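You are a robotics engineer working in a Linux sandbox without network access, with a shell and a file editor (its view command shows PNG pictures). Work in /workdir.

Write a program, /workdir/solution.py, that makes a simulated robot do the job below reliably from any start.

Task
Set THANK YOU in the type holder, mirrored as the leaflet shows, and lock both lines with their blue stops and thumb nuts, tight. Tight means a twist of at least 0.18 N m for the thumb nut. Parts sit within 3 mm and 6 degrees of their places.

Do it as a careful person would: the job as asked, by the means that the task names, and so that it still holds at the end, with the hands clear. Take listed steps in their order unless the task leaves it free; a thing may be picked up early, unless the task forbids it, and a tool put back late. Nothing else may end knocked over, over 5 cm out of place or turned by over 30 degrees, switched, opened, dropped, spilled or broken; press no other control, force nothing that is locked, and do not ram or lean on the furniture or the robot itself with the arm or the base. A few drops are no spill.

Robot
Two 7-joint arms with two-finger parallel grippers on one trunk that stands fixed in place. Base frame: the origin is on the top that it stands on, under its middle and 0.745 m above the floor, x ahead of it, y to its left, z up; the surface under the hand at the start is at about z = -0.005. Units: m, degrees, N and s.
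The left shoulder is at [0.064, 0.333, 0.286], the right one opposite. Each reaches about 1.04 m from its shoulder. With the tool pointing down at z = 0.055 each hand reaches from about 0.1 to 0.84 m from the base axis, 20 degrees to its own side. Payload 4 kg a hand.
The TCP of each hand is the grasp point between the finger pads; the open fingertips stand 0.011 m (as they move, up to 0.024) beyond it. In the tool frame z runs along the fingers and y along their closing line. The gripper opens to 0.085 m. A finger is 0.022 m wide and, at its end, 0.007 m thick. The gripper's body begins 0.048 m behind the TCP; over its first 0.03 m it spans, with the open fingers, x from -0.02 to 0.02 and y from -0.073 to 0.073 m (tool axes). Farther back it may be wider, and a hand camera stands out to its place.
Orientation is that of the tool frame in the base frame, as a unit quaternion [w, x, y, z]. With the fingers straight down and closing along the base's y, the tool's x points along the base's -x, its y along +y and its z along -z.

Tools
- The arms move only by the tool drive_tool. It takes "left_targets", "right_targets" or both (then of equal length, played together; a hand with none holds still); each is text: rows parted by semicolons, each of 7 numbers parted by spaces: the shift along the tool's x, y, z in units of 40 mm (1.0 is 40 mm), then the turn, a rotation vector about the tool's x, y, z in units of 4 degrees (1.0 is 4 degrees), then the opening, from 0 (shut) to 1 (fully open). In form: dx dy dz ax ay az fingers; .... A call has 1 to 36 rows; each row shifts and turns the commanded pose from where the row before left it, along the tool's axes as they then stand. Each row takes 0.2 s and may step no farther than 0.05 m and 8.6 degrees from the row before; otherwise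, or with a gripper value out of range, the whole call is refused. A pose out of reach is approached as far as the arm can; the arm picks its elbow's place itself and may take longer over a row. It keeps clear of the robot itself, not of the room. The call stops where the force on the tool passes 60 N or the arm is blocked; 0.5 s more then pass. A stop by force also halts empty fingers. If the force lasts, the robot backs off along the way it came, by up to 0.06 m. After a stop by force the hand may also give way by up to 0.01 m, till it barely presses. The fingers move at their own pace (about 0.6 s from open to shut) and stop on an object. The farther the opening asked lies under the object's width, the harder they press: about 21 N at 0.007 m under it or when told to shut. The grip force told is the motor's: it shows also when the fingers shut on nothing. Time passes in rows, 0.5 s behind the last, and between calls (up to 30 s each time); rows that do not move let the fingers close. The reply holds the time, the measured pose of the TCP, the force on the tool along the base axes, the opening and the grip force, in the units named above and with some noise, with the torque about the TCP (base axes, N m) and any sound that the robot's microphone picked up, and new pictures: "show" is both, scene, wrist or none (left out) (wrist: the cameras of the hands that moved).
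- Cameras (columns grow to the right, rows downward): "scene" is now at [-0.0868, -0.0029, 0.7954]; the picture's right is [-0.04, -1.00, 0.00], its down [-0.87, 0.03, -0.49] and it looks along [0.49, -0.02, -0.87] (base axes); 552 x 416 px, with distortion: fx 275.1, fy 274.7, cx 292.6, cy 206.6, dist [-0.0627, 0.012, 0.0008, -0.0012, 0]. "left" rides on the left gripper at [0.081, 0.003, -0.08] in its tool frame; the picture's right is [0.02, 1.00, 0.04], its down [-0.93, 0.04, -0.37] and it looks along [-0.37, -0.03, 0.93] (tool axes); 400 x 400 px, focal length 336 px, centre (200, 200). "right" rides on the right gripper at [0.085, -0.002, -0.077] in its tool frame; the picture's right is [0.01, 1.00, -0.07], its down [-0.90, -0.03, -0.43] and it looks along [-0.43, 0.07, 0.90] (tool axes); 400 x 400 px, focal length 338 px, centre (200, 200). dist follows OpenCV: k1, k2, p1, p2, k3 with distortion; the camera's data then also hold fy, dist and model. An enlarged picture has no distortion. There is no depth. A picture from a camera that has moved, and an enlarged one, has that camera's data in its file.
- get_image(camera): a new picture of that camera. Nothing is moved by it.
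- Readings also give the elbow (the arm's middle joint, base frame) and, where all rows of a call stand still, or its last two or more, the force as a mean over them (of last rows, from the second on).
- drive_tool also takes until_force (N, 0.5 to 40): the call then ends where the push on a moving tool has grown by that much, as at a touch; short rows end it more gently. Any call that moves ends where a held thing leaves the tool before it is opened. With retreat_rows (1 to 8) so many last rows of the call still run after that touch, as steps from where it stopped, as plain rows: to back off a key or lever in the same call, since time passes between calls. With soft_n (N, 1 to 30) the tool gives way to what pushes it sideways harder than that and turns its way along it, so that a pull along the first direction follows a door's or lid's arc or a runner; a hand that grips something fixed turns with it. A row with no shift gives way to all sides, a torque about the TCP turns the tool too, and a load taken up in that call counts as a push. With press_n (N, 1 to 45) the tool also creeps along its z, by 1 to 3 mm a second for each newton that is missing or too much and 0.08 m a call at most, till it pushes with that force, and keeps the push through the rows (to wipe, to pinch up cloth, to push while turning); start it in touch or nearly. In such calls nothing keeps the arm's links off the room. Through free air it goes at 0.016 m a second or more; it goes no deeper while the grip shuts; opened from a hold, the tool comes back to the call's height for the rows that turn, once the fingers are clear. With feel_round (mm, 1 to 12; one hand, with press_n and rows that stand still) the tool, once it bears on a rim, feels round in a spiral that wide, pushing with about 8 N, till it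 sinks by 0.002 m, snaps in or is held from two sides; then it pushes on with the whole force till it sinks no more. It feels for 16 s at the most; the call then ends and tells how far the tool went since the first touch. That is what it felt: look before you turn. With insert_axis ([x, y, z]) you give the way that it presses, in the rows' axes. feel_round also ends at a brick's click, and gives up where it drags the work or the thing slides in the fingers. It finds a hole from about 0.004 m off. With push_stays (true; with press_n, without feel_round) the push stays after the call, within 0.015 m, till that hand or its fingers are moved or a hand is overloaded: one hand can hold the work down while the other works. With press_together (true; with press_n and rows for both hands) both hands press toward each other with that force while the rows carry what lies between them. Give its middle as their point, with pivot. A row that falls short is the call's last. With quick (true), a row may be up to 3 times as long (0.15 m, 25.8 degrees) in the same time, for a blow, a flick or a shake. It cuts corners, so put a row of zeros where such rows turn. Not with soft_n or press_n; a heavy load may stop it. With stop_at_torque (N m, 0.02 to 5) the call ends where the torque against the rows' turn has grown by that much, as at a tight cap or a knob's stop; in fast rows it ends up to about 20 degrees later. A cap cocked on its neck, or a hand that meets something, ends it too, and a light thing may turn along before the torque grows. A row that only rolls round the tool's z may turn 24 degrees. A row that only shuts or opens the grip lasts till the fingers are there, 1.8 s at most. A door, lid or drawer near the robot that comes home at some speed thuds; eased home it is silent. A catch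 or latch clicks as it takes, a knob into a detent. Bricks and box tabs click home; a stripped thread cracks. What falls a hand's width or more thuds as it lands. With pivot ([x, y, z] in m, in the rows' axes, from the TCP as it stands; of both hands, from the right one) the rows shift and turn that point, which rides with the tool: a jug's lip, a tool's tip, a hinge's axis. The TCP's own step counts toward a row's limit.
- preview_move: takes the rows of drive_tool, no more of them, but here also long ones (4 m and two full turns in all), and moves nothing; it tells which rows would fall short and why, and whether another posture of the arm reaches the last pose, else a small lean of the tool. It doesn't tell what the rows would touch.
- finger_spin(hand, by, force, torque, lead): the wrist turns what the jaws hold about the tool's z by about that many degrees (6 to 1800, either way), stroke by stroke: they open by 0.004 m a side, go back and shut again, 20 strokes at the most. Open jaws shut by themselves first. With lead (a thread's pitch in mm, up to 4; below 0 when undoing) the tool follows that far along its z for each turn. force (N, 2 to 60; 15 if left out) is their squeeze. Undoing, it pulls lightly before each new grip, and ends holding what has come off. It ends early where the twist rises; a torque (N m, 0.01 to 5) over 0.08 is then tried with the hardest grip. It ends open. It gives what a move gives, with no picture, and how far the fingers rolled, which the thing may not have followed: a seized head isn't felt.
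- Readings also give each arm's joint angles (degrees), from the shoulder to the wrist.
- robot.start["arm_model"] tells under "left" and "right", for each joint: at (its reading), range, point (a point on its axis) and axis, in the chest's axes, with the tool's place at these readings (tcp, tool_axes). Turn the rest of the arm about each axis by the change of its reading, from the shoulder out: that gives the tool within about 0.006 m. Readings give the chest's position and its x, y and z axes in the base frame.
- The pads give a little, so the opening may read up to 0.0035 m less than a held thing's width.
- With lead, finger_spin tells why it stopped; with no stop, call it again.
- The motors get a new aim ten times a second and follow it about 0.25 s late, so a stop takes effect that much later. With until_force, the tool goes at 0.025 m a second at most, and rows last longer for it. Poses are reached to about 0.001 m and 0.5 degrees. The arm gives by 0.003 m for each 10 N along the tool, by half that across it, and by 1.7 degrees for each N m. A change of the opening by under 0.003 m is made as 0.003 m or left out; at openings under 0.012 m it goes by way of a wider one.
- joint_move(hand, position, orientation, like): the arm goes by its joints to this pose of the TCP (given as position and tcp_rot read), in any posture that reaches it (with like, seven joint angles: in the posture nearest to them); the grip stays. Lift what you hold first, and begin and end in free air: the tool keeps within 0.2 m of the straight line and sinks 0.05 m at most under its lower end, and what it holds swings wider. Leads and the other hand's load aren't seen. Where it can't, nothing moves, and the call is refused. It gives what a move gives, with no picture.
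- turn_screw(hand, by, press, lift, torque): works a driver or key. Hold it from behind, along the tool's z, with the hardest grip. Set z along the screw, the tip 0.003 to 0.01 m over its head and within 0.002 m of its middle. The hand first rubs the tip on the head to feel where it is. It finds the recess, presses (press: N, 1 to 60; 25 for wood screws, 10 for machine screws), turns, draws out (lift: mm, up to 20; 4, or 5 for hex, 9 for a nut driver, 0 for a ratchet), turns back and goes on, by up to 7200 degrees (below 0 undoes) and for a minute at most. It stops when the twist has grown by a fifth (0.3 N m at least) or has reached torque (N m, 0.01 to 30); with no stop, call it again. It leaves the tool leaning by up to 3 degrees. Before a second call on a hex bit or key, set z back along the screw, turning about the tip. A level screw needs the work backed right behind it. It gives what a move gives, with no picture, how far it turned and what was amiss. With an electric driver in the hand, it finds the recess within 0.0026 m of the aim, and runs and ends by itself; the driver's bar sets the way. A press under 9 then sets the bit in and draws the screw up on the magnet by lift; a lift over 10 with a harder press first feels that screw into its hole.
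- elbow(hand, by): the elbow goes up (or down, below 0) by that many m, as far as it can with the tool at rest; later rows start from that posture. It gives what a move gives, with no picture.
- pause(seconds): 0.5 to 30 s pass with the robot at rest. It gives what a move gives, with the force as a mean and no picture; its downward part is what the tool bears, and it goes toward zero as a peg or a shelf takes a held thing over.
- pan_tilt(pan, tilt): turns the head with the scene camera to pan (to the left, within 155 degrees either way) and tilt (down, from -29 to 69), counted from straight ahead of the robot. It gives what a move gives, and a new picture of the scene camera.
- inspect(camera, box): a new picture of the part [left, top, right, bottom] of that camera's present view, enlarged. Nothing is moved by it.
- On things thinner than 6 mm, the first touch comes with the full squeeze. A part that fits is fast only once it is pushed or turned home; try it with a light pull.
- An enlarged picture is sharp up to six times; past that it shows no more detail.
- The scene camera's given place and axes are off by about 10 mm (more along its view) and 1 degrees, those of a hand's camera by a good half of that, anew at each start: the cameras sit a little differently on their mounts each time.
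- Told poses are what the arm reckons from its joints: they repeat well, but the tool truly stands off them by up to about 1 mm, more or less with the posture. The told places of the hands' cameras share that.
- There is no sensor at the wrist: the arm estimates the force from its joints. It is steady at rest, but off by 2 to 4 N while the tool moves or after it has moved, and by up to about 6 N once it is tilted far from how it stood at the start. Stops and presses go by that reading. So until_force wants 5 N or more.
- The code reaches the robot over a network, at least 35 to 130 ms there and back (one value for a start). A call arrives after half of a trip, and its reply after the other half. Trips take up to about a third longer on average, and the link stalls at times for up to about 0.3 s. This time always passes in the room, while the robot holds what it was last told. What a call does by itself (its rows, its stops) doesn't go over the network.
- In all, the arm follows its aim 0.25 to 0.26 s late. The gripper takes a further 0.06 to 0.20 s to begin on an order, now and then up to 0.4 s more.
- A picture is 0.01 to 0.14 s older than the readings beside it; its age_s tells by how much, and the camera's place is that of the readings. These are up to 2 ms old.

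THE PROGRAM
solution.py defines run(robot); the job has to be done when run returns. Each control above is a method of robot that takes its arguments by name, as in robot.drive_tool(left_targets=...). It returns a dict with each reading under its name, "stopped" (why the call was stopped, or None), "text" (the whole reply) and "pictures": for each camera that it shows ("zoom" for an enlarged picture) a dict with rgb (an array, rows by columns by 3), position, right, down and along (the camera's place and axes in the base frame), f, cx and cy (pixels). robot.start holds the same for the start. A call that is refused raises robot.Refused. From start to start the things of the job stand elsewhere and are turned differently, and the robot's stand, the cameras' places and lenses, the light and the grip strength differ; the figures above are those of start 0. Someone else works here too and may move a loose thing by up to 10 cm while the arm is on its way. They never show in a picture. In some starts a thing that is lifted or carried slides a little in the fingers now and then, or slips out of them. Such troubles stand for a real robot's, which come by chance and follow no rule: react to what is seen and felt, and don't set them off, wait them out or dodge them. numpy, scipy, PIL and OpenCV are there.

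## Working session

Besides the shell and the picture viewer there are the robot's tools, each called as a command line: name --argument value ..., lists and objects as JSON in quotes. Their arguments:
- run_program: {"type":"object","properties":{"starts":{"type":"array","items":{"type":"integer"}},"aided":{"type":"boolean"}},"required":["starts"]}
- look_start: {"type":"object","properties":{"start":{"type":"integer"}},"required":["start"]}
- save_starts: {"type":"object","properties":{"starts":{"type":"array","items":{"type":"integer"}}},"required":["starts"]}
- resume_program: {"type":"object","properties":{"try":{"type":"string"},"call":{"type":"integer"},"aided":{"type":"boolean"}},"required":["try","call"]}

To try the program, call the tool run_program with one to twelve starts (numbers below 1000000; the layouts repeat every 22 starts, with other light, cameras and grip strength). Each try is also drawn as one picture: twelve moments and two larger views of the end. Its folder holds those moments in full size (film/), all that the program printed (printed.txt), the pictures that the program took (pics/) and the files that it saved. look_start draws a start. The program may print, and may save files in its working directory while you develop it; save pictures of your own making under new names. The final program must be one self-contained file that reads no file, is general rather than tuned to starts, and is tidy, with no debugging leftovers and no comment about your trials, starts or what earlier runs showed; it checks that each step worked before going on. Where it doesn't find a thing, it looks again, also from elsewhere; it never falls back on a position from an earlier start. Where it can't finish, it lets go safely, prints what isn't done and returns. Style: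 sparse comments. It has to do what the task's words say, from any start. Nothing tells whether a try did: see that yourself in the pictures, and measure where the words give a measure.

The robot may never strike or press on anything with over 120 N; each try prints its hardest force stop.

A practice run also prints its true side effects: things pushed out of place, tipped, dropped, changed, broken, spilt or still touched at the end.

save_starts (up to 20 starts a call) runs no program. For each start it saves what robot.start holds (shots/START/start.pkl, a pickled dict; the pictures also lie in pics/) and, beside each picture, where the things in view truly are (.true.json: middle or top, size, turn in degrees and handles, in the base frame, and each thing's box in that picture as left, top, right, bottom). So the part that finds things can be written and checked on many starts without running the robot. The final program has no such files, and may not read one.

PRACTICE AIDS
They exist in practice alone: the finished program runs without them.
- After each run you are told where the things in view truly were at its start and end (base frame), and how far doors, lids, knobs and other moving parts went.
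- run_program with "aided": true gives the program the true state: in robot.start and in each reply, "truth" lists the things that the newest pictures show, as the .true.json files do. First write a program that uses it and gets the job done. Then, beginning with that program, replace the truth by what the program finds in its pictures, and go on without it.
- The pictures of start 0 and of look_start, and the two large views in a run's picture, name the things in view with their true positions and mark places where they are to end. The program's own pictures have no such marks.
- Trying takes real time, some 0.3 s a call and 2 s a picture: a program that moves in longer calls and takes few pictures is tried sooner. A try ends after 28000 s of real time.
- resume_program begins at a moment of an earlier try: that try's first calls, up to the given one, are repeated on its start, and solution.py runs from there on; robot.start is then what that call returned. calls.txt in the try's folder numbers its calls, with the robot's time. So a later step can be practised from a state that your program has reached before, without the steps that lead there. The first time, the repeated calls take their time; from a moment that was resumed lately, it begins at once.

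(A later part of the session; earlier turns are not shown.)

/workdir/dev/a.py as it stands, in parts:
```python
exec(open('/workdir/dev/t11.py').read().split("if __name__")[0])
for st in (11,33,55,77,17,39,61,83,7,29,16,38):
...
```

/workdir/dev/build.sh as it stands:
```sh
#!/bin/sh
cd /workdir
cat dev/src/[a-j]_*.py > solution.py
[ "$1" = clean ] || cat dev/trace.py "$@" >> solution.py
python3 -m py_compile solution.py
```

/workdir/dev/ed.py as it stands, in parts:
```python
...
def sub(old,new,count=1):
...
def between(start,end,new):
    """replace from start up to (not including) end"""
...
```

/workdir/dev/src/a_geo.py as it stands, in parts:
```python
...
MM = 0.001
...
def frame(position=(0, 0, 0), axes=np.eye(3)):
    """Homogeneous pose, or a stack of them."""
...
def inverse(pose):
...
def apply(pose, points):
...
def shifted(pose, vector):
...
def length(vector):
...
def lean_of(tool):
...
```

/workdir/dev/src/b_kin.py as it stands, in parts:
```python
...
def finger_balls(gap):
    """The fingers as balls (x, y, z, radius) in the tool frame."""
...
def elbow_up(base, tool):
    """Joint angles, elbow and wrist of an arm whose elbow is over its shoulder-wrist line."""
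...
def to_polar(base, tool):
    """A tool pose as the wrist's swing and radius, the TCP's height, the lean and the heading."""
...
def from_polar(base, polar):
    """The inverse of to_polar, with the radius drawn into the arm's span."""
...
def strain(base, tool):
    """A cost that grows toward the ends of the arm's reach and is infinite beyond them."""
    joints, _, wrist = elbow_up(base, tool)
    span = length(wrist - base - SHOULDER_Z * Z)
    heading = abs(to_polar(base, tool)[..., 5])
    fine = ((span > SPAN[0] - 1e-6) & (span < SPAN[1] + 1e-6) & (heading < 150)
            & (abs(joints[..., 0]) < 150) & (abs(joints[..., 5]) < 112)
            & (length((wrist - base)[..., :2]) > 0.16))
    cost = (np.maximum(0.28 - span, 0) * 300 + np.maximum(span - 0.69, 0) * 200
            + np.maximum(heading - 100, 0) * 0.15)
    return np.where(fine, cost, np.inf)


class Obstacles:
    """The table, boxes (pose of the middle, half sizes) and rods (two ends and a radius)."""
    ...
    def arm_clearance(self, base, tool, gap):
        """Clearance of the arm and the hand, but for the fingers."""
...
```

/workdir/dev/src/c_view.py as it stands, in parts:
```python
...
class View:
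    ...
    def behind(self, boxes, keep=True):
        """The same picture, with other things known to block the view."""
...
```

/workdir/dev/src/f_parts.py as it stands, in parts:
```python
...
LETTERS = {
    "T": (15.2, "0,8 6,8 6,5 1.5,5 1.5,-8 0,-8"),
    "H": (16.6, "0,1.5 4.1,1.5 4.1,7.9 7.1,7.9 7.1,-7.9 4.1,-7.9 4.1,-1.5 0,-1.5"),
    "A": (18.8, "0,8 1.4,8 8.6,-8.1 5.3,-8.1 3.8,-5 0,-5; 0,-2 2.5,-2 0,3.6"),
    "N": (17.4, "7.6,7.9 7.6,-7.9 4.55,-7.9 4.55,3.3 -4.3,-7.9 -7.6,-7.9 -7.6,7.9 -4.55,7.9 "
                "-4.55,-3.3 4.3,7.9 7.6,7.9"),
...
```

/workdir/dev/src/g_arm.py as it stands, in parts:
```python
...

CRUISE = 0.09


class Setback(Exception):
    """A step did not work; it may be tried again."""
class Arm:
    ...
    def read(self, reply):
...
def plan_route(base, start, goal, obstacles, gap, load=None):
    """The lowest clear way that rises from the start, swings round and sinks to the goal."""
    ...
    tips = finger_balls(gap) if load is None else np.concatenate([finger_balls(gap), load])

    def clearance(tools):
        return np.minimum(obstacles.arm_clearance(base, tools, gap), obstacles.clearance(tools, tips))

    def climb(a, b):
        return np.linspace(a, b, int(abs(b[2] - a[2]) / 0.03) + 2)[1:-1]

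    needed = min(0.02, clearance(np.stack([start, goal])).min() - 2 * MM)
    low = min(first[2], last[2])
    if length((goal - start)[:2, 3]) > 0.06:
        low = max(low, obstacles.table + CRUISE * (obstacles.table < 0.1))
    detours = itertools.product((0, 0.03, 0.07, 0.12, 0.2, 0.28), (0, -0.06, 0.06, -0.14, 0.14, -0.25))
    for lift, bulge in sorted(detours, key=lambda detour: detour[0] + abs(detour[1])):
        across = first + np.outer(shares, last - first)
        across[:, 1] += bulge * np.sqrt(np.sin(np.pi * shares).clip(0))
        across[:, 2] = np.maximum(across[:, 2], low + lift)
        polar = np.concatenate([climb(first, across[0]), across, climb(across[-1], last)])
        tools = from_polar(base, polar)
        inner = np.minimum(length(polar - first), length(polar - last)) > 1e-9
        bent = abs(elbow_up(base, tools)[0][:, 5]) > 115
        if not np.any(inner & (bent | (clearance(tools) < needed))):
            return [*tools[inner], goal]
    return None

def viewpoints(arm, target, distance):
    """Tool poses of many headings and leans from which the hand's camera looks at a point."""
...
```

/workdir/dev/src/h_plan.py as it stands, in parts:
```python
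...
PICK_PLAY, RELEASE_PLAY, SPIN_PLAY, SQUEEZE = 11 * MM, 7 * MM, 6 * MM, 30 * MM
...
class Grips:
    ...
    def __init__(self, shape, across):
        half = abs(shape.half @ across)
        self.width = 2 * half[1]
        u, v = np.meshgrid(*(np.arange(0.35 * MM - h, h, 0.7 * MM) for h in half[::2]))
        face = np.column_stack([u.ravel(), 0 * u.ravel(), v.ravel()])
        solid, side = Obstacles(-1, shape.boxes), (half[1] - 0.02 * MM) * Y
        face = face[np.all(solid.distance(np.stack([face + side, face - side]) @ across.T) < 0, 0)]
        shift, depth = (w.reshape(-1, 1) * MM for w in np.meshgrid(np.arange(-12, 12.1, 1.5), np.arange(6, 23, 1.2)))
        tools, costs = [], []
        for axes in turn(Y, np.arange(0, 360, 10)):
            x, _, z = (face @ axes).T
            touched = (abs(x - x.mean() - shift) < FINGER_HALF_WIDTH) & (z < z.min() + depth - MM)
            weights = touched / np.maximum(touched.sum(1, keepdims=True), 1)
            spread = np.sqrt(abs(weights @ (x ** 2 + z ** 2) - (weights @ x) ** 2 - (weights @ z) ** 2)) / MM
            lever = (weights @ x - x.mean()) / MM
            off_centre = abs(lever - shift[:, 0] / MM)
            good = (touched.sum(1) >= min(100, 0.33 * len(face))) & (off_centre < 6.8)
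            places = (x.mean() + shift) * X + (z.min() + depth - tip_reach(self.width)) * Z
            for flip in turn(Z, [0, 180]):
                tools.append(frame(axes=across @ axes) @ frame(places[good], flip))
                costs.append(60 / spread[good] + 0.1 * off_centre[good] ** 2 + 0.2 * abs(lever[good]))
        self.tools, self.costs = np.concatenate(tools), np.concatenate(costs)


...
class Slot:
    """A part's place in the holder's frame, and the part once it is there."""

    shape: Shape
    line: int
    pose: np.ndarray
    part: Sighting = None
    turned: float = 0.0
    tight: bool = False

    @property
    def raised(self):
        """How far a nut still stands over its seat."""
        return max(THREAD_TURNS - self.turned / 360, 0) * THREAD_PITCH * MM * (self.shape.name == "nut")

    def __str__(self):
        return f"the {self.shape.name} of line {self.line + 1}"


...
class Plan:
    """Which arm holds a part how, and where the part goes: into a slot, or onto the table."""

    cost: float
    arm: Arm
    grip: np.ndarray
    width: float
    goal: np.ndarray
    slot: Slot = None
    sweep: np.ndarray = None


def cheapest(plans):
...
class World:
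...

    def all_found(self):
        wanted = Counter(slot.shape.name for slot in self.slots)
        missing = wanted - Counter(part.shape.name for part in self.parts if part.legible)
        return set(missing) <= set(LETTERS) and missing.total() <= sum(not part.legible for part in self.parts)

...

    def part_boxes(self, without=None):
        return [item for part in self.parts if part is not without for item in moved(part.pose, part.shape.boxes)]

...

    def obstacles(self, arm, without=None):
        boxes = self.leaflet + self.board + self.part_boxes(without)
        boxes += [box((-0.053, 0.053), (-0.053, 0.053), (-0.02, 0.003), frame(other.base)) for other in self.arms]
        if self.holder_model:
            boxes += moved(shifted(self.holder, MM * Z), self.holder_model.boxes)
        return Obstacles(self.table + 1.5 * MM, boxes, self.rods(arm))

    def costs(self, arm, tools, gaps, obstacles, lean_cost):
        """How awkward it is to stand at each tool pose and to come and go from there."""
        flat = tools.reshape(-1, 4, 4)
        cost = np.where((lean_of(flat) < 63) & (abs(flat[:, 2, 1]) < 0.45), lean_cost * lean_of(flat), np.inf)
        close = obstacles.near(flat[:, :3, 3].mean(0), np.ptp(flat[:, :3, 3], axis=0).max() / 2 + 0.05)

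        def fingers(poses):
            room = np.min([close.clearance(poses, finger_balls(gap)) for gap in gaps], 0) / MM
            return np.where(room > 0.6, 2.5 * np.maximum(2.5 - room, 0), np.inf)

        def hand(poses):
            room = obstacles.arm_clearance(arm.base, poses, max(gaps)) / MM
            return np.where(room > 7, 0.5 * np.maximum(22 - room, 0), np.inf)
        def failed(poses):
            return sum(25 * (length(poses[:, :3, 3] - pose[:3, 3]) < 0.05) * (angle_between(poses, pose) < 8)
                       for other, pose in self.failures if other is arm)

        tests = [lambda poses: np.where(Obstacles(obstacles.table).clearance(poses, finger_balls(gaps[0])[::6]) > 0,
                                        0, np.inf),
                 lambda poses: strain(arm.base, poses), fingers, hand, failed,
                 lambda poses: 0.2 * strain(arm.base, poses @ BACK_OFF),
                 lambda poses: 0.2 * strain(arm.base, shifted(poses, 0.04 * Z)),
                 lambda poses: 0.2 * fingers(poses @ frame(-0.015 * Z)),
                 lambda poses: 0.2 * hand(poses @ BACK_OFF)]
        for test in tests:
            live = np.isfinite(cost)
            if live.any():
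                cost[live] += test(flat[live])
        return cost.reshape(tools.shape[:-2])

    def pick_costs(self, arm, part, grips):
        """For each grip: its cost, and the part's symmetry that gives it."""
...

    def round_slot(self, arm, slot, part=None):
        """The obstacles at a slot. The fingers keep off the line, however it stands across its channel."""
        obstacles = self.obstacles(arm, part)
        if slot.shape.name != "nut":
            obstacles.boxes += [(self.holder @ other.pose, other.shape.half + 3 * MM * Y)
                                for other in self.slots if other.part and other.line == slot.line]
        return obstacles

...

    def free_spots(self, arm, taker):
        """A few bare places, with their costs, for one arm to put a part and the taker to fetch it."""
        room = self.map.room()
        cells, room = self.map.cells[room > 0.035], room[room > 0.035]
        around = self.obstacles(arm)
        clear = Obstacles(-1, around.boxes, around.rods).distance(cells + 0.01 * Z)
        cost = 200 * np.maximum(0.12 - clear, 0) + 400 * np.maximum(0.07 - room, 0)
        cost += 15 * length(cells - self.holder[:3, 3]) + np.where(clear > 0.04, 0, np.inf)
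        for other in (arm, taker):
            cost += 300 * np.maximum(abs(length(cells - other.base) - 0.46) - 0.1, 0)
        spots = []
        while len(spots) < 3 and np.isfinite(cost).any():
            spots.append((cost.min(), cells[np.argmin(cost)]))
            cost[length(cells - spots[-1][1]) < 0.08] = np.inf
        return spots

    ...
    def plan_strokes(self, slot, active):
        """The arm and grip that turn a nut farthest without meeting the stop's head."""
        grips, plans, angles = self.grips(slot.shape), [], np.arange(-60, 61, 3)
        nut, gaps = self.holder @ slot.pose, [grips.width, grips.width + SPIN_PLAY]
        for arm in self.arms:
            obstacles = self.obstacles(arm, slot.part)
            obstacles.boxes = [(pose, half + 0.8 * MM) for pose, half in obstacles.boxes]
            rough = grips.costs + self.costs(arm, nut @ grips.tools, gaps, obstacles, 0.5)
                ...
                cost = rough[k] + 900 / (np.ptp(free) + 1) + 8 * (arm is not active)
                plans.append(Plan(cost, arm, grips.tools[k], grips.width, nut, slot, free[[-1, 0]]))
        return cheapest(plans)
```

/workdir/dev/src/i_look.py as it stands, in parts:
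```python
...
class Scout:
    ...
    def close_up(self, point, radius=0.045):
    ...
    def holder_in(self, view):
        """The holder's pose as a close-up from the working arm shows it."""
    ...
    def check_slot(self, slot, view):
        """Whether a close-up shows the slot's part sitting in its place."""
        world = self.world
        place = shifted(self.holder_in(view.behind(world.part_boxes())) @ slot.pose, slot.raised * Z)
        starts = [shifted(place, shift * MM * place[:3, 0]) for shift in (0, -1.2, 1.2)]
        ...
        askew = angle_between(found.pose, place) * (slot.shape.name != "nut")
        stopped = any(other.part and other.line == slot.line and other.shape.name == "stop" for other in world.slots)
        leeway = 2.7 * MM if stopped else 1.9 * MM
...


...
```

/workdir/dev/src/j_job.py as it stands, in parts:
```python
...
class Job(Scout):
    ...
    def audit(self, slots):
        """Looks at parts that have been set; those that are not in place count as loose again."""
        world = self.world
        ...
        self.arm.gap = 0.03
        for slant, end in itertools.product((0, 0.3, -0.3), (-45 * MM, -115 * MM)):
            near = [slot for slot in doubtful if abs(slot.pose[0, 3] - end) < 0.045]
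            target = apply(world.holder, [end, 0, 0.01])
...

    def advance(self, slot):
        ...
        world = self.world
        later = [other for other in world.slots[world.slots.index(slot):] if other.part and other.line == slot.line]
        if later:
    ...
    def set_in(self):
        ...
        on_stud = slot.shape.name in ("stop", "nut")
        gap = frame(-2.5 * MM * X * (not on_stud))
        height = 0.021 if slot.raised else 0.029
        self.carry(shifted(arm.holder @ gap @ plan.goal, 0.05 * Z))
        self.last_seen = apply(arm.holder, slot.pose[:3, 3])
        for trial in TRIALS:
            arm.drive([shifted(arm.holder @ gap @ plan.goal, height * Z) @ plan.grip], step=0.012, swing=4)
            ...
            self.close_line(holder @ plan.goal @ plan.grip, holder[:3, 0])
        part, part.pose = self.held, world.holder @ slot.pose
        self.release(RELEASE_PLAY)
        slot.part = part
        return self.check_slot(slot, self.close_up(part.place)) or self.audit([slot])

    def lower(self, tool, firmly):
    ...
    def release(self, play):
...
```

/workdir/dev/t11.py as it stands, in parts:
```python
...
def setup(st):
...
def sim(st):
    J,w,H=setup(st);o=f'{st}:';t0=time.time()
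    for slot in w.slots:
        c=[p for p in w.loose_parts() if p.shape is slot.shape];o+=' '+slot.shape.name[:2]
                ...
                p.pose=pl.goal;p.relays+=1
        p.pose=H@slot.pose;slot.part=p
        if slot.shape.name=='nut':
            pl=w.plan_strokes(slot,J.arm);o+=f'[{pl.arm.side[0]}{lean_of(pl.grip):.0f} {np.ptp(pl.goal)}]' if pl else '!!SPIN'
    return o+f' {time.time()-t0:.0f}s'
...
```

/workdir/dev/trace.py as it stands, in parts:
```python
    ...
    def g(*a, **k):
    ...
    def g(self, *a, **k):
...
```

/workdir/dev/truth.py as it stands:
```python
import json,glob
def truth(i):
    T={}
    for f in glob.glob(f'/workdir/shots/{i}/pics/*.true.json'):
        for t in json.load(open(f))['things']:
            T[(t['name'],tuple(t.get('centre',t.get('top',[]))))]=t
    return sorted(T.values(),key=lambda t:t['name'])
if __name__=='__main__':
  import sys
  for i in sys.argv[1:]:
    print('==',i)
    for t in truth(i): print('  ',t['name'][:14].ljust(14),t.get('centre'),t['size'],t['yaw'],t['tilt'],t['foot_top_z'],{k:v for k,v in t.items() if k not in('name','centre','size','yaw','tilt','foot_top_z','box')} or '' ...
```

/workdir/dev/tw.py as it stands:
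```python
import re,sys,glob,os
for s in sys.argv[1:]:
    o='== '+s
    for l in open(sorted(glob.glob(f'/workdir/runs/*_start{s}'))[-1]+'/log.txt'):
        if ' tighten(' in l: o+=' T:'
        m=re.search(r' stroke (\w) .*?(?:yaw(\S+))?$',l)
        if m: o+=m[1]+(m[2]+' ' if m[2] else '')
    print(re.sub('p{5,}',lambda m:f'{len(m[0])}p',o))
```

```bash
cd /workdir && cat > dev/e.py <<'E'
from ed import *
sub("min(100, 0.33 * len(face))","min(70, 0.33 * len(face))")
between("    needed = min(0.02, clearance","        across[:, 2] = np.maximum",'''    at_ends = clearance(np.stack([start, goal])).min() - 2 * MM
    low = min(first[2], last[2])
    if length((goal - start)[:2, 3]) > 0.06:
        low = max(low, obstacles.table + CRUISE * (obstacles.table < 0.1))
    hump = np.sqrt(np.sin(np.pi * shares).clip(0))
    for needed, (lift, bulge, righting) in itertools.product((min(0.02, at_ends), min(0.006, at_ends)), DETOURS):
        across = first + np.outer(shares, last - first)
        across[:, 1] += bulge * hump
        across[:, 3:5] *= 1 - righting * hump[:, None]
''')
sub('''CRUISE = 0.09
''','''CRUISE = 0.09
DETOURS = sorted(itertools.product((0, 0.03, 0.07, 0.12, 0.2, 0.28), (0, -0.06, 0.06, -0.14, 0.14, -0.25), (0, 1)),
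                 key=lambda detour: abs(np.array(detour)) @ [1, 1, 0.1])
''')
between('''    """A part's place in the holder's frame, and the part once it is there."""''','''    @property
    def raised''','''    """A part's place in the holder's frame, and the part once it is there. Where the hand cannot
    get to the place, the part is left short of it, and the next ones push it home."""

    shape: Shape
    line: int
    pose: np.ndarray
    part: Sighting = None
    short: float = 0.0
    turned: float = 0.0
    tight: bool = False

''')
sub('''    def __str__(self):
        return f"the {self.shape.name} of''','''    def present_pose(self):
        return shifted(self.pose, self.raised * Z - self.short * X)

    def __str__(self):
        return f"the {self.shape.name} of''')
sub("shifted(self.holder_in(view.behind(world.part_boxes())) @ slot.pose, slot.raised * Z)","self.holder_in(view.behind(world.part_boxes())) @ slot.present_pose()")
sub('''any(other.part and other.line == slot.line and other.shape.name == "stop" for other in world.slots)''','''any(other.shape.name == "stop" for other in world.filled(slot.line))''')
sub('''    slot: Slot = None
    sweep''','''    slot: Slot = None
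    short: float = 0.0
    sweep''')
sub("nut, slot, free[[-1, 0]]))","nut, slot, sweep=free[[-1, 0]]))")
sub('''    def all_found(self):''','''    def filled(self, line):
        return [slot for slot in self.slots if slot.part and slot.line == line]

    def all_found(self):''')
sub('''    def part_boxes(self, without=None):
        return [item for part in self.parts if part is not without for''','''    def part_boxes(self, *without):
        return [item for part in self.parts if part not in without for''')
sub('''    def obstacles(self, arm, without=None):
        boxes = self.leaflet + self.board + self.part_boxes(without)''','''    def obstacles(self, arm, *without):
        boxes = self.leaflet + self.board + self.part_boxes(*without)''')
between("    def round_slot(","    def free_spots(",'''    def round_slot(self, arm, slot, short, part=None):
        """The obstacles at a slot. The fingers keep off the line, however it stands across its channel."""
        line = self.filled(slot.line) * (slot.shape.name != "nut")
        obstacles = self.obstacles(arm, part, *(other.part for other in line))
        obstacles.boxes += [(self.holder @ shifted(other.pose, -min(short, other.short) * X),
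                             other.shape.half + 3 * MM * Y) for other in line]
        return obstacles

    def fits(self, arm, plan):
        """Whether a part can still be set as it now sits in the fingers."""
        tool, obstacles = self.holder @ plan.goal @ plan.grip, self.round_slot(arm, plan.slot, plan.short)
        return (obstacles.clearance(tool, finger_balls(plan.width)) > -0.7 * MM
                and obstacles.arm_clearance(arm.base, tool, plan.width) > 3 * MM)

    def place_costs(self, arm, slot, short, grips, part):
        """For each grip: the cost of setting a part in a slot, and its pose in the holder."""
        goals = shifted(slot.pose, -short * X) @ slot.shape.symmetries
        costs = self.costs(arm, self.holder @ goals[:, None] @ grips.tools, [grips.width, grips.width + RELEASE_PLAY],
                           self.round_slot(arm, slot, short, part), 0.5)
        return costs.min(0), goals[costs.argmin(0)]

    def plan_setting(self, part, slot, active):
        """The best way to take a part straight to its slot, and the best that the slot allows."""
        grips, plans, ideals = self.grips(slot.shape), [], []
        last = min(other.pose[0, 3] for other in self.slots if other.line == slot.line and other.shape.name in LETTERS)
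        for short, arm in itertools.product(np.arange(0, max(slot.pose[0, 3] - last, 0) + MM, 8 * MM), self.arms):
            extra = 12 * (arm is not active) + 12 * (arm.holder is None) + 20 * (short > 0) + 0.2 * short / MM
            if short and any(ideal.cost < extra + 25 for ideal in ideals):
                continue
            place, goals = self.place_costs(arm, slot, short, grips, part)
            ideals.append(Plan(np.min(place + grips.costs) + extra, arm, None, 0, None))
            if part.legible and np.isfinite(place).any():
                pick, twins = self.pick_costs(arm, part, grips)
                k = np.argmin(pick + place)
                plans.append(Plan(pick[k] + place[k] + extra, arm, twins[k] @ grips.tools[k], grips.width,
                                  goals[k] @ inverse(twins[k]), slot, short))
        return cheapest(plans), cheapest(ideals)

''')
sub('''        gap = frame(-2.5 * MM * X * (not on_stud))
''','''        line = world.filled(slot.line)
        push = max(other.short for other in [plan, *line]) - plan.short + 2.5 * MM
        gap = frame(-push * X * (not on_stud))
''')
sub('''        self.last_seen = apply(arm.holder, slot.pose[:3, 3])
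        for trial''','''        self.last_seen = apply(arm.holder, plan.goal[:3, 3])
        for trial''')
sub('''        part, part.pose = self.held, world.holder @ slot.pose
        self.release(RELEASE_PLAY)
        slot.part = part
        return self.check_slot(slot, self.close_up(part.place)) or self.audit([slot])
''','''        slot.part, slot.short = self.held, plan.short
        for other in [*line, slot]:
            other.short = min(other.short, plan.short)
            other.part.pose = world.holder @ other.present_pose()
        self.release(RELEASE_PLAY)
        return self.check_slot(slot, self.close_up(slot.part.place)) or self.audit([slot])
''')
sub("abs(slot.pose[0, 3] - end) < 0.045]","abs(slot.present_pose()[0, 3] - end) < 0.045]")
sub('''later = [other for other in world.slots[world.slots.index(slot):] if other.part and other.line == slot.line]''','''later = [other for other in world.filled(slot.line) if world.slots.index(other) > world.slots.index(slot)]''')
s=open('/workdir/dev/t11.py').read()
s=s.replace("        p.pose=H@slot.pose;slot.part=p\n","""        slot.part=p;slot.short=pl.short if c and pl else 0;o+=f'-{slot.short*1e3:.0f}'*bool(slot.short)
        for q in w.filled(slot.line): q.short=min(q.short,slot.short);q.part.pose=H@q.present_pose()
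""").replace("t0=time.time()\n","t0=time.time();pl=None\n")
open('/workdir/dev/t11.py','w').write(s)
E
python3 dev/e.py && dev/build.sh && OMP_NUM_THREADS=1 python3 dev/t11.py 6 11 17 1 2 
```

```text
6: shr(30,30)-72 lo~rr(20,20) T~r(10,10)r(30,30)-64 Hr(60,60) Al(40,40) Nl(30,30) K~l(10,10)~ll(30,30) Yr(20,20) O~lr(10,10) U~r(60,30)~r~r(30,60)r(10,10) st~r(10,10)~rr(20,20) str(10,10) nur[r10 1.9945218953682735] nur[r0 1.9945218953682735] 104s
11: sh~r(40,40)!!ROUTE[[141,28,2,-6,40,8],[-48,59,2,1,40,-2]]r lor(20,20) Tr Hr(10,10) Ar(10,10) Nl(10,10) Kr(10,10) Yr(10,10) Or(10,10) Ur(20,20) st~r(40,40)r(20,20) st!!NONE nul[l0 1.7880107536067218] nur(20,20)[r30 1.7880107536067218] 44s
17: shr lo~r(30,30)r T~r(30,30)r Hr(10,10) Ar Nr Kr Yr(10,10) Or Ur stl(10,10) st~r(40,40)!!ROUTE[[-117,27,2,13,38,-18],[47,60,2,5,40,-7]]r(10,10) nur(10,10)[r10 1.7431448254773945] nur(10,10)[r10 1.7431448254773945] 60s
1: shr(20,20) lo~r(30,30)r Tr(10,10) Hr Ar(10,10) Nr(10,10) Kr(10,10) Yr(10,10) Or(10,10) Ur(10,10) str(10,10) str(20,20) nur(20,20)[l0 1.7431448254773945] nur(20,20)[r20 1.7431448254773945] 48s
2: shr lor Tr H~r~r(30,60)r Ar Nr Kr Yr Or Ur st~r(20,20)r str(20,20) nur(10,10)[r0 1.6946583704589977] nur(30,30)[r10 1.6946583704589977] 63s
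```

```bash
cd /workdir && cat > dev/e.py <<'E'
from ed import *
sub("min(70, 0.33 * len(face))","36")
sub("costs.append(60 / spread[good] + 0.1 * off_centre[good] ** 2 + 0.2 * abs(lever[good]))","costs.append(60 / spread[good] + (0.1 * off_centre ** 2 + 0.2 * abs(lever) + 0.4 * lacking)[good])")
sub("            good = (touched","            lacking = np.maximum(min(100, len(face) / 3) - touched.sum(1), 0)\n            good = (touched")
sub("shifted(poses, 0.04 * Z))","shifted(poses, 0.075 * Z))")
sub("(heading < 150)","(heading < 165)")
sub("+ np.maximum(heading - 100, 0) * 0.15)","""+ np.maximum(heading - 100, 0) * 0.15 + np.maximum(heading - 148, 0)
            + np.maximum(abs(joints[..., 5]) - 98, 0) * 0.4)""")
sub('''        cost = np.where((lean_of(flat) < 63) & (abs(flat[:, 2, 1]) < 0.45), lean_cost * lean_of(flat), np.inf)
''','''        lean = lean_of(flat)
        cost = np.where((lean < 63) & (abs(flat[:, 2, 1]) < 0.45), lean_cost * lean * (1 + (lean / 60) ** 3), np.inf)
''')
E
python3 dev/e.py && sed -i 's/np.ptp(pl.goal)/np.ptp(pl.sweep)/' dev/t11.py && dev/build.sh && OMP_NUM_THREADS=1 python3 dev/t11.py 6 11 17 
```

```text
6: shr(40,40)-64 lor(20,20) T~r(10,10)r(30,30)-64 H~ll(30,30)-48 Al(40,40) Nl(30,30) K~l(10,10)~ll(30,30) Yr(20,20) O~lr(10,10) U~r(50,40)~r~r(40,50)r(10,10) st~r(10,10)~rr(20,20) str(10,10) nur[r10 84] nur[r0 60] 163s
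11: sh~r(40,40)!!ROUTE[[141,28,2,-6,40,8],[-48,59,2,1,40,-2]]r lor(20,20) Tr Hr(10,10) Ar(10,10) Nl(10,10) Kr(10,10) Yr(10,10) Or(10,10) Ur(20,20) st~r(40,40)r(20,20) st~r(50,50)r(20,20) nul[l0 84] nur(20,20)[r30 84] 59s
17: shr lo~r(30,30)r T~r(30,30)r Hr(10,10) Ar Nr Kr Yr(10,10) Or Ur stl(10,10) st~r(40,40)!!ROUTE[[-117,27,2,13,38,-18],[47,60,2,5,40,-7]]r(10,10) nur(10,10)[r10 84] nur(10,10)[r10 75] 80s
```

```bash
cd /workdir && cat > dev/a.py <<'E'
exec(open('/workdir/dev/t11.py').read().split("if __name__")[0])
J,w,H=setup(11);arm=w.arms[1];obs=w.obstacles(arm,*w.parts)
for q in ([141,.28,.06,-6,40,8],[-48,.59,.07,1,40,-2]):
    P=np.array(q,float)+np.outer([0,.02,.05,.1,.2],[0,0,1,0,0,0]);T=from_polar(arm.base,P)
    print(np.round(T[0,:3,3],3),np.round(obs.arm_clearance(arm.base,T,.021)*1e3),np.round(obs.clearance(T,finger_balls(.021))*1e3),np.round(elbow_up(arm.base,T)[0][:,5]))
J,w,H=setup(6);print(ps(H));arm=w.arms[1];slot=w.slots[0];g=w.grips(slot.shape)
obs=w.obstacles(arm)
for short in (.03,.05,.07):
    T=(H@shifted(slot.pose,-short*X)@g.tools);T=T[lean_of(T)<45];f=obs.clearance(T,finger_balls(.028));T=T[f>.0006]
    if not len(T): print(short,'fingers');continue
    h=obs.arm_clearance(arm.base,T,.028);s=strain(arm.base,T);P=to_polar(arm.base,T);hl=Obstacles(-1,w.leaflet).arm_clearance(arm.base,T,.028)
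    key=np.round(T[:,:3,0],2);u,inv=np.unique(key,axis=0,return_inverse=True)
    for k in range(len(u)):
        m=np.flatnonzero(inv.ravel()==k);b=m[np.argmax(h[m])]
        if h[b]>-.002: print(short,np.round(P[b]*[1,100,100,1,1,1]),f'h{h[b]*1e3:.0f} leaf{hl[b]*1e3:.0f} s{s[b]:.0f}')
E
python3 dev/a.py
```

```text
[ 0.015 -0.256  0.06 ] [27. 27. 27. 27. 27.] [8. 8. 8. 8. 8.] [42. 47. 53. 65. 88.]
[ 0.325 -0.617  0.07 ] [ 61.  81. 103. 102. 101.] [ 50.  70. 100. 150. 250.] [ 89.  91.  94. 100. 114.]
[125.7 318.6  10.7] [ 0.  0. 96.]
0.03 [  85.   55.    4.    2.  -10. -169.] h-0 leaf96 sinf
0.05 [ 80.  39.   4.  11. -38.  16.] h11 leaf93 s0
0.05 [  80.   39.    4.   11.  -38. -164.] h20 leaf94 s25
0.05 [  81.   43.    4.    8.  -29. -165.] h30 leaf95 sinf
0.05 [  84.   53.    4.    2.  -10. -168.] h20 leaf97 sinf
0.05 [  83.   48.    4.    5.  -19. -167.] h25 leaf96 sinf
0.07 [ 81.  41.   4.   8. -29.  15.] h8 leaf96 s0
0.07 [ 79.  37.   4.  12. -38.  17.] h22 leaf95 s0
0.07 [  79.   37.    4.   12.  -38. -163.] h16 leaf95 s24
0.07 [  81.   42.    4.    8.  -29. -165.] h28 leaf97 s26
0.07 [  85.   57.    4.    0.   -0. -169.] h1 leaf98 sinf
0.07 [  84.   52.    4.    2.  -10. -168.] h34 leaf99 sinf
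0.07 [  82.   47.    4.    5.  -19. -166.] h33 leaf99 sinf
```

```bash
cd /workdir && cat > dev/e.py <<'E'
from ed import *
between("DETOURS = sorted","\n\nclass Setback",'''DETOURS = sorted(itertools.product((0, 0.03, 0.07, 0.12, 0.2, 0.28), (0, -0.06, 0.06, -0.14, 0.14, -0.25)),
                 key=lambda detour: detour[0] + abs(detour[1]))
''')
between("def plan_route(","def viewpoints(",'''def plan_route(base, start, goal, obstacles, gap, load=None):
    """The lowest clear way that rises from the start, swings round and sinks to the goal."""
    ends = to_polar(base, np.stack([start, goal]))
    tips = finger_balls(gap) if load is None else np.concatenate([finger_balls(gap), load])
    low = ends[:, 2].min()
    if length((goal - start)[:2, 3]) > 0.06:
        low = max(low, obstacles.table + CRUISE * (obstacles.table < 0.1))

    def clearance(tools):
        return np.minimum(obstacles.arm_clearance(base, tools, gap), obstacles.clearance(tools, tips))

    def leg(a, b, bulge=0.0):
        change, way = b - a, length((from_polar(base, b) - from_polar(base, a))[:3, 3])
        sweep = max(abs(change[0]) + length(change[3:5]), abs(change[0] + change[5]))
        shares = np.linspace(0, 1, int(max(sweep / 7, way / 0.03)) + 2)[1:]
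        polar = a + np.outer(shares, change)
        polar[:, 1] += bulge * np.sqrt(np.sin(np.pi * shares).clip(0))
        return list(polar) if change.any() else []

    def raised(height):
        return np.where(np.arange(6) == 2, np.maximum(ends, height), ends)

    def ways():
        for lift, bulge in DETOURS:
            up, down = raised(low + lift)
            yield leg(ends[0], up) + leg(up, down, bulge) + leg(down, ends[1])
        for lift, radius in itertools.product((0.1, 0.2, 0.33), (0.45, 0.3, 0.19)):
            up, down = raised(low)
            upright = raised(low + lift) * [1, 0, 1, 0, 0, 1] + [0, radius, 0, 0, 0, 0]
            yield sum(itertools.starmap(leg, itertools.pairwise([ends[0], up, *upright, down, ends[1]])), [])

    at_ends = clearance(np.stack([start, goal])).min() - 2 * MM
    for needed in (0.02, 0.006):
        for polar in ways():
            tools = from_polar(base, polar)
            if np.all(clearance(tools) > min(needed, at_ends)) and np.all(abs(elbow_up(base, tools)[0][:, 5]) < 115):
                return [*tools[:-1], goal]
    return None


''')
E
python3 dev/e.py && dev/build.sh && OMP_NUM_THREADS=1 python3 dev/t11.py 11 17 
```

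```text
11: sh~r(40,40)!!ROUTE[[141,28,2,-6,40,8],[-48,59,2,1,40,-2]]r lor(20,20) Tr Hr(10,10) Ar(10,10) Nl(10,10) Kr(10,10) Yr(10,10) Or(10,10) Ur(20,20) st~r(40,40)r(20,20) st~r(50,50)r(20,20) nul[l0 84] nur(20,20)[r30 84] 60s
17: shr lo~r(30,30)r T~r(30,30)r Hr(10,10) Ar Nr Kr Yr(10,10) Or Ur stl(10,10) st~r(40,40)r(10,10) nur(10,10)[r10 84] nur(10,10)[r10 75] 74s
```

```bash
cd /workdir && cat > dev/a.py <<'E'
exec(open('/workdir/dev/t11.py').read().split("if __name__")[0])
J,w,H=setup(11);arm=w.arms[1];obs=w.obstacles(arm,*w.parts)
for a,b in (([141,.28,.09,-6,40,8],[141,.19,.29,0,0,8]),([141,.19,.29,0,0,8],[-48,.19,.29,0,0,8]),([-48,.19,.29,0,0,8],[-48,.59,.09,1,40,-2])):
    T=from_polar(arm.base,np.linspace(a,b,12))
    print(np.round(obs.arm_clearance(arm.base,T,.021)*1e3),np.round(obs.clearance(T,finger_balls(.021))*1e3),np.round(elbow_up(arm.base,T)[0][:,5]),sep='\n')
E
python3 dev/a.py
```

```text
[27. 33. 39. 46. 54. 62. 71. 80. 85. 88. 91. 95.]
[  8.  15.  24.  33.  43.  54.  65.  77.  89. 102. 115. 128.]
[49. 51. 54. 57. 60. 63. 65. 68. 69. 71. 72. 73.]
[ 95.  35. -19.  -1.  73.  98.  98.  98.  98.  98.  98.  98.]
[128.  95.  72.  79. 109. 128. 128. 128. 128. 128. 128. 128.]
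[73. 73. 73. 73. 73. 73. 73. 73. 73. 73. 73. 73.]
[ 98.  98.  97.  97.  98.  98.  99.  99. 100. 101. 102.  81.]
[128. 144. 159. 175. 182. 165. 150. 138. 123. 105.  88.  70.]
[73. 71. 70. 69. 69. 70. 72. 74. 77. 81. 85. 91.]
```

```bash
cd /workdir && cat > dev/e.py <<'E'
from ed import *
sub('''            upright = raised(low + lift) * [1, 0, 1, 0, 0, 1] + [0, radius, 0, 0, 0, 0]
''','''            upright = raised(low + lift)
            upright[:, [1, 3, 4, 5]] = radius, 0, 0, np.copysign(80, ends[:, 5].sum())
''')
E
python3 dev/e.py && dev/build.sh && OMP_NUM_THREADS=1 python3 dev/t11.py 11 | cut -c1-100
```

```text
11: sh~r(40,40)r lor(20,20) Tr Hr(10,10) Ar(10,10) Nl(10,10) Kr(10,10) Yr(10,10) Or(10,10) Ur(20,20)
```

run_program --starts '[0,6,11,13]' --aided true

```text
start 0: the program ran to its end; ended at 1290 s after 651 calls; force stops 0; side effects: none; picture: runs/024_start0/film.png
truly, at the start (base frame, m): letter t type middle [0.449, 0.152, 0.015], turned 76.0 degrees; letter h type middle [0.363, 0.185, 0.007], turned -166.0 degrees; letter a type middle [0.563, -0.002, 0.007], turned 93.0 degrees; letter n type middle [0.625, 0.111, 0.007], turned 153.0 degrees; letter k type middle [0.51, -0.049, 0.007], turned -154.0 degrees; letter y type middle [0.414, -0.128, 0.007], turned -105.0 degrees; letter o type middle [0.45, 0.231, 0.007], turned -159.0 degrees; letter u type middle [0.526, 0.27, 0.007], turned -104.0 degrees; short spacing block middle [0.131, -0.263, 0.004], turned -91.0 degrees; end stop middle [0.206, -0.115, 0.004], turned -133.0 degrees; long spacing block middle [0.3, -0.238, 0.004], turned -107.0 degrees; end stop middle [0.224, 0.013, 0.007], turned 120.0 degrees; thumb nut middle [0.289, 0.127, 0.001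], turned -111.0 degrees; thumb nut middle [0.423, -0.073, 0.001], turned 105.0 degrees; leaflet middle [0.295, 0.29, 0.121], turned 39.0 degrees; type board middle [0.527, 0.158, -0.001], turned 31.0 degrees
truly, at the end (base frame, m): letter t type middle [0.378, 0.109, 0.019], turned 39.0 degrees; letter h type middle [0.366, 0.099, 0.019], turned 39.0 degrees; letter a type middle [0.352, 0.088, 0.019], turned 39.0 degrees; letter n type middle [0.337, 0.077, 0.019], turned -141.0 degrees; letter k type middle [0.325, 0.066, 0.019], turned 39.0 degrees; letter y type middle [0.395, 0.061, 0.019], turned 39.0 degrees; letter o type middle [0.381, 0.049, 0.019], turned -141.0 degrees; letter u type middle [0.367, 0.038, 0.019], turned 39.0 degrees; end stop middle [0.342, 0.018, 0.016], turned 38.0 degrees; long spacing block middle [0.412, 0.075, 0.016], turned 39.0 degrees; end stop middle [0.299, 0.045, 0.016], turned 39.0 degrees; thumb nut middle [0.29, 0.038, 0.021], turned 63.0 degrees; thumb nut middle [0.333, 0.01, 0.021], turned -10.0 degrees; leaflet middle [0.295, 0.29, 0.121], turned 39.0 degrees; type board middle [0.527, 0.158, -0.001], turned 31.0 degrees
THANK YOU is set and both lines are locked.

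start 6: the program ran to its end; ended at 1920 s after 853 calls; force stops 0; side effects: none; picture: runs/024_start6/film.png
truly, at the start (base frame, m): letter t type middle [0.264, 0.387, 0.005], turned -84.0 degrees; letter h type middle [0.073, 0.607, 0.005], turned -67.0 degrees; letter a type middle [0.024, 0.544, 0.005], turned -83.0 degrees; letter k type middle [0.314, 0.314, 0.005], turned 16.0 degrees; letter y type middle [0.308, 0.408, 0.005], turned 80.0 degrees; letter o type middle [0.292, 0.591, 0.005], turned -58.0 degrees; short spacing block middle [0.251, 0.181, 0.003], turned -116.0 degrees; end stop middle [0.221, -0.146, 0.003], turned 111.0 degrees; long spacing block middle [0.097, 0.101, 0.003], turned 47.0 degrees; end stop middle [0.067, 0.195, 0.003], turned 166.0 degrees; thumb nut middle [0.313, 0.019, -0.001], turned -28.0 degrees; thumb nut middle [0.212, 0.096, -0.001], turned 99.0 degrees; type board middle [0.167, 0.498, -0.003], turned 95.0 degrees
truly, at the end (base frame, m): letter t type middle [0.119, 0.309, 0.016], turned 95.0 degrees; letter h type middle [0.12, 0.294, 0.016], turned 95.0 degrees; letter a type middle [0.121, 0.277, 0.016], turned 95.0 degrees; letter n type middle [0.122, 0.26, 0.016], turned -85.0 degrees; letter k type middle [0.123, 0.244, 0.016], turned 95.0 degrees; letter y type middle [0.166, 0.296, 0.016], turned 95.0 degrees; letter o type middle [0.167, 0.279, 0.016], turned -85.0 degrees; letter u type middle [0.169, 0.262, 0.016], turned 95.0 degrees; end stop middle [0.172, 0.229, 0.014], turned 94.0 degrees; long spacing block middle [0.164, 0.317, 0.014], turned 95.0 degrees; end stop middle [0.126, 0.212, 0.014], turned 94.0 degrees; thumb nut middle [0.172, 0.219, 0.018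], turned 55.0 degrees; thumb nut middle [0.127, 0.201, 0.018], turned 124.0 degrees
THANK YOU is set and both lines are locked.

start 11: the program ran to its end; ended at 1257 s after 707 calls; force stops 0; side effects: the hand isn't clear of th stop1; picture: runs/024_start11/film.png
truly, at the start (base frame, m): letter t type middle [0.422, -0.593, 0.012], turned 81.0 degrees; letter h type middle [0.5, -0.541, 0.004], turned 106.0 degrees; letter a type middle [0.386, -0.79, 0.004], turned -1.0 degrees; letter n type middle [0.318, -0.304, 0.004], turned -174.0 degrees; letter k type middle [0.274, -0.706, 0.004], turned 75.0 degrees; letter y type middle [0.218, -0.542, 0.004], turned 5.0 degrees; letter o type middle [0.318, -0.36, 0.004], turned 73.0 degrees; letter u type middle [0.189, -0.611, 0.004], turned 49.0 degrees; short spacing block middle [0.026, -0.264, 0.002], turned 59.0 degrees; end stop middle [0.132, -0.278, 0.002], turned -125.0 degrees; long spacing block middle [0.146, -0.46, 0.002], turned 98.0 degrees; end stop middle [0.052, -0.423, 0.002], turned 165.0 degrees; thumb nut middle [0.27, -0.242, -0.001], turned 82.0 degrees; thumb nut middle [0.127, -0.537, -0.001], turned 53.0 degrees; leaflet middle [0.487, -0.284, 0.134], turned -56.0 degrees
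truly, at the end (base frame, m): letter h type middle [0.288, -0.416, 0.016], turned 129.0 degrees; letter a type middle [0.278, -0.402, 0.016], turned -51.0 degrees; letter n type middle [0.267, -0.389, 0.016], turned -51.0 degrees; letter k type middle [0.256, -0.376, 0.016], turned -51.0 degrees; letter y type middle [0.251, -0.444, 0.016], turned -51.0 degrees; letter o type middle [0.24, -0.431, 0.016], turned -51.0 degrees; letter u type middle [0.229, -0.417, 0.016], turned -51.0 degrees; end stop middle [0.236, -0.352, 0.014], turned -51.0 degrees; long spacing block middle [0.264, -0.461, 0.014], turned 129.0 degrees; end stop middle [0.052, -0.423, 0.002], turned 165.0 degrees; thumb nut middle [0.27, -0.242, -0.001], turned 82.0 degrees; type board middle [0.379, -0.58, -0.003], turned -59.0 degrees; leaflet middle [-0.202, 0.546, 0.134], turned -51.0 degrees; leaflet middle [0.487, -0.284, 0.134], turned -56.0 degrees
Stopped because the stop of line 2 could not be set. Not done: the stop of line 2 is not set; the nut of line 1 is not set; the nut of line 2 is not set; the nut of line 1 is not tight; the nut of line 2 is not tight.

start 13: the program ran to its end; ended at 1400 s after 722 calls; force stops 0; side effects: none; picture: runs/024_start13/film.png
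truly, at the start (base frame, m): letter t type middle [0.51, -0.749, 0.003], turned -127.0 degrees; letter h type middle [0.458, -0.398, 0.003], turned 118.0 degrees; letter a type middle [0.284, -0.406, 0.003], turned 128.0 degrees; letter n type middle [0.495, -0.6, 0.011], turned 150.0 degrees; letter k type middle [0.345, -0.507, 0.003], turned -60.0 degrees; letter y type middle [0.596, -0.579, 0.003], turned 169.0 degrees; letter o type middle [0.505, -0.465, 0.003], turned 3.0 degrees; letter u type middle [0.38, -0.716, 0.003], turned -152.0 degrees; short spacing block middle [0.323, -0.542, 0.001], turned 136.0 degrees; end stop middle [0.371, -0.164, 0.001], turned 61.0 degrees; long spacing block middle [0.29, -0.251, 0.001], turned -67.0 degrees; thumb nut middle [0.303, -0.482, -0.002], turned -159.0 degrees; type board middle [0.484, -0.591, -0.004], turned -45.0 degrees; leaflet middle [0.594, -0.293, 0.115], turned -45.0 degrees
truly, at the end (base frame, m): letter a type middle [0.376, -0.383, 0.015], turned -49.0 degrees; letter n type middle [0.364, -0.37, 0.015], turned 131.0 degrees; letter k type middle [0.353, -0.357, 0.015], turned -49.0 degrees; letter o type middle [0.339, -0.413, 0.015], turned -49.0 degrees; letter u type middle [0.327, -0.4, 0.015], turned -49.0 degrees; end stop middle [0.306, -0.376, 0.013], turned -48.0 degrees; long spacing block middle [0.365, -0.442, 0.013], turned -49.0 degrees; end stop middle [0.332, -0.333, 0.013], turned -49.0 degrees; thumb nut middle [0.298, -0.367, 0.017], turned -71.0 degrees; thumb nut middle [0.324, -0.325, 0.017], turned -75.0 degrees; leaflet middle [0.594, -0.293, 0.115], turned -45.0 degrees
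THANK YOU is set and both lines are locked.
```

```bash
cd /workdir && python3 dev/tw.py 0 6 13; N=14 dev/sum.sh 0 6 13; N=36 W=130 dev/sum.sh 11
```

```text
== 0 T:22p128 s67 S67 S64 s63 S63 s63 s63 S63 S63 S63 p63 p63 p63  T:22p43 S-8 s-9 s-10 S-10 S-10 S-10 p-10 p-10 p-10 
== 6 T:20p157 S126 S125 S124 p124 p124 p124  T:30p91 S61 S56 S56 p55 p55 p55 
== 13 T:22p-102 s174 S136 S113 s28 S-1 s-73 S-73 s-73 S-73 s-74 S-74 s-74 S-74 S-74 S-74 p-74 p-75 p-75  T:24p-17 s-89 s-160 s128 s55 S54 S-9 S-68 p-70 p-70 p-71 
== 0 calibrate = 0.9925 [ 651   1290s] cpu 185.8
[ 63] choose_plan(the short 1) = <plan left c34 lean10 -> table [ 0.055 -0.158 0.005]> 
== 6 calibrate = 0.9518 [ 853   1920s] cpu 364.2
[ 66] choose_plan(the short 1) = <plan left c52 lean10 -> table [ 0.327 -0.081 0.003]> 
[ 67] travel !! the right arm fell short
[ 67] < use !! the right arm fell short
[ 68] choose_plan(the short 1) = <plan left c45 lean0 -> table [ 0.207 -0.001 0.003]> 
[ 96] choose_plan(the short 1) = <plan left c55 lean150 -> table [-0.043 0.679 0.003]> 
[ 97] travel !! the left arm fell short
[ 100] choose_plan(the short 1) = <plan left c59 lean140 -> table [-0.043 0.679 0.003]> 
[ 140] choose_plan(the long 2) = <plan left c25 lean10 -> table [-0.043 0.679 0.003]> 
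[ 181] < recover = False 
[ 284] choose_plan(the K 1) = <plan left c21 lean10 -> table [0.077 0.699 0.004]> 
[ 320] choose_plan(the Y 2) = <plan left c20 lean0 -> table [0.077 0.699 0.004]> 
[ 386] < read_letter = <Y [161.8 432.6 4.4] yaw-121.1 tilt0 s0.77 m72> 
[ 403] < read_letter = <Y [160.8 416.2 12.4] yaw-120.6 tilt0 s0.78 m73> 
[ 408] < search_holder = True 
== 13 calibrate = 0.9734 [ 722   1400s] cpu 153.0
[ 124] < pick !! the H is not between the fingers
[ 131] < approach !! the H is not as it was
[ 154] choose_plan(the A 1) = <plan right c28 lean10 -> table [ 0.289 -0.047 0.003]> 
[ 303] choose_plan(the stop 2) = <plan right c43 lean10 -> table [ 0.289 -0.047 0.002]> 
== 11 calibrate = 0.9574 [ 707   1257s] cpu 207.6
[ 98] choose_plan(the short 1) = <plan right c70 lean40 -> table [0.19 0.006 0.003]> 
[ 116] choose_plan(the short 1) = <plan right c41 lean20 -> table [0.19 0.006 0.003]> 
[ 219] travel !! the held thing left the tool
[ 226] < read_letter = <A [ 367.9 -647.6 11.9] yaw27.5 tilt90 s0.93 m97> 
[ 226] choose_plan(the A 1) = <plan right c92 lean60 -> table [ 0.35 -0.804 0.004]> 
[ 266] choose_plan(the N 1) = <plan right c28 lean0 -> table [ 0.35 -0.804 0.004]> 
[ 276] TEXT heard: thud
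[ 276] travel !! the held thing left the tool
[ 276] < put_down !! the held thing left the tool
[ 290] < read_letter = <N [ 465.8 -739.2 4.1] yaw53.9 tilt180 s0.95 m64 illegible> 
[ 290] choose_plan(the N 1) = <plan right c213 lean130 -> table [ 0.35 -0.804 0.004]> 
[ 309] < read_letter = <N [ 349.7 -804.6 3.9] yaw121.2 tilt90 s0.96 m93> 
[ 309] choose_plan(the N 1) = <plan right c71 lean40 -> table [0.19 0.006 0.004]> 
[ 318] < pick !! the held thing left the tool
[ 327] < read_letter = <N [ 350.8 -804.2 3.9] yaw121.6 tilt90 s0.97 m95> 
[ 327] choose_plan(the N 1) = <plan right c71 lean40 -> table [0.19 0.006 0.004]> 
[ 337] TEXT heard: thud
[ 337] travel !! the held thing left the tool
[ 337] < put_down !! the held thing left the tool
[ 344] < read_letter = <N [ 308.8 -740.5 1.9] yaw-62.3 tilt90 s0.89 m88> 
[ 344] choose_plan(the N 1) = <plan right c71 lean60 -> table [ 0.4 -0.774 0.004]> 
[ 352] < pick !! the held thing left the tool
[ 358] choose_plan(the N 1) = <plan right c72 lean60 -> table [ 0.4 -0.774 0.004]> 
[ 459] travel !! the held thing left the tool
[ 467] < read_letter = <U [ 256.8 -522.1 1.7] yaw11.8 tilt90 s0.80 m73> 
[ 467] choose_plan(the U 2) = <plan right c70 lean50 -> table [ 0.22 -0.654 0.004]> 
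[ 503] choose_plan(the stop 1) = <plan right c57 lean40 -> table [ 0.22 -0.654 0.003]> 
[ 514] travel !! the held thing left the tool
[ 514] < put_down !! the held thing left the tool
[ 536] choose_plan(the stop 2) = <plan right c106 lean50 -> table [ 0.35 -0.804 0.003]> 
[ 543] TEXT right hand out of reach, approached as far as the arm can: row 8 (row 8: the arm would meet the robot's body; short by
[ 543] reach_in !! the fingers met something
[ 545] TEXT right hand out of reach, approached as far as the arm can: row 1 (row 1: the arm would meet the robot's body; short by
[ 547] TEXT right hand out of reach, approached as far as the arm can: row 1 (row 1: the arm would meet the robot's body; short by
[ 549] TEXT right hand out of reach, approached as far as the arm can: row 1 (row 1: the arm would meet the robot's body; short by
[ 551] TEXT right hand out of reach, approached as far as the arm can: row 1 (row 1: the arm would meet the robot's body; short by
```

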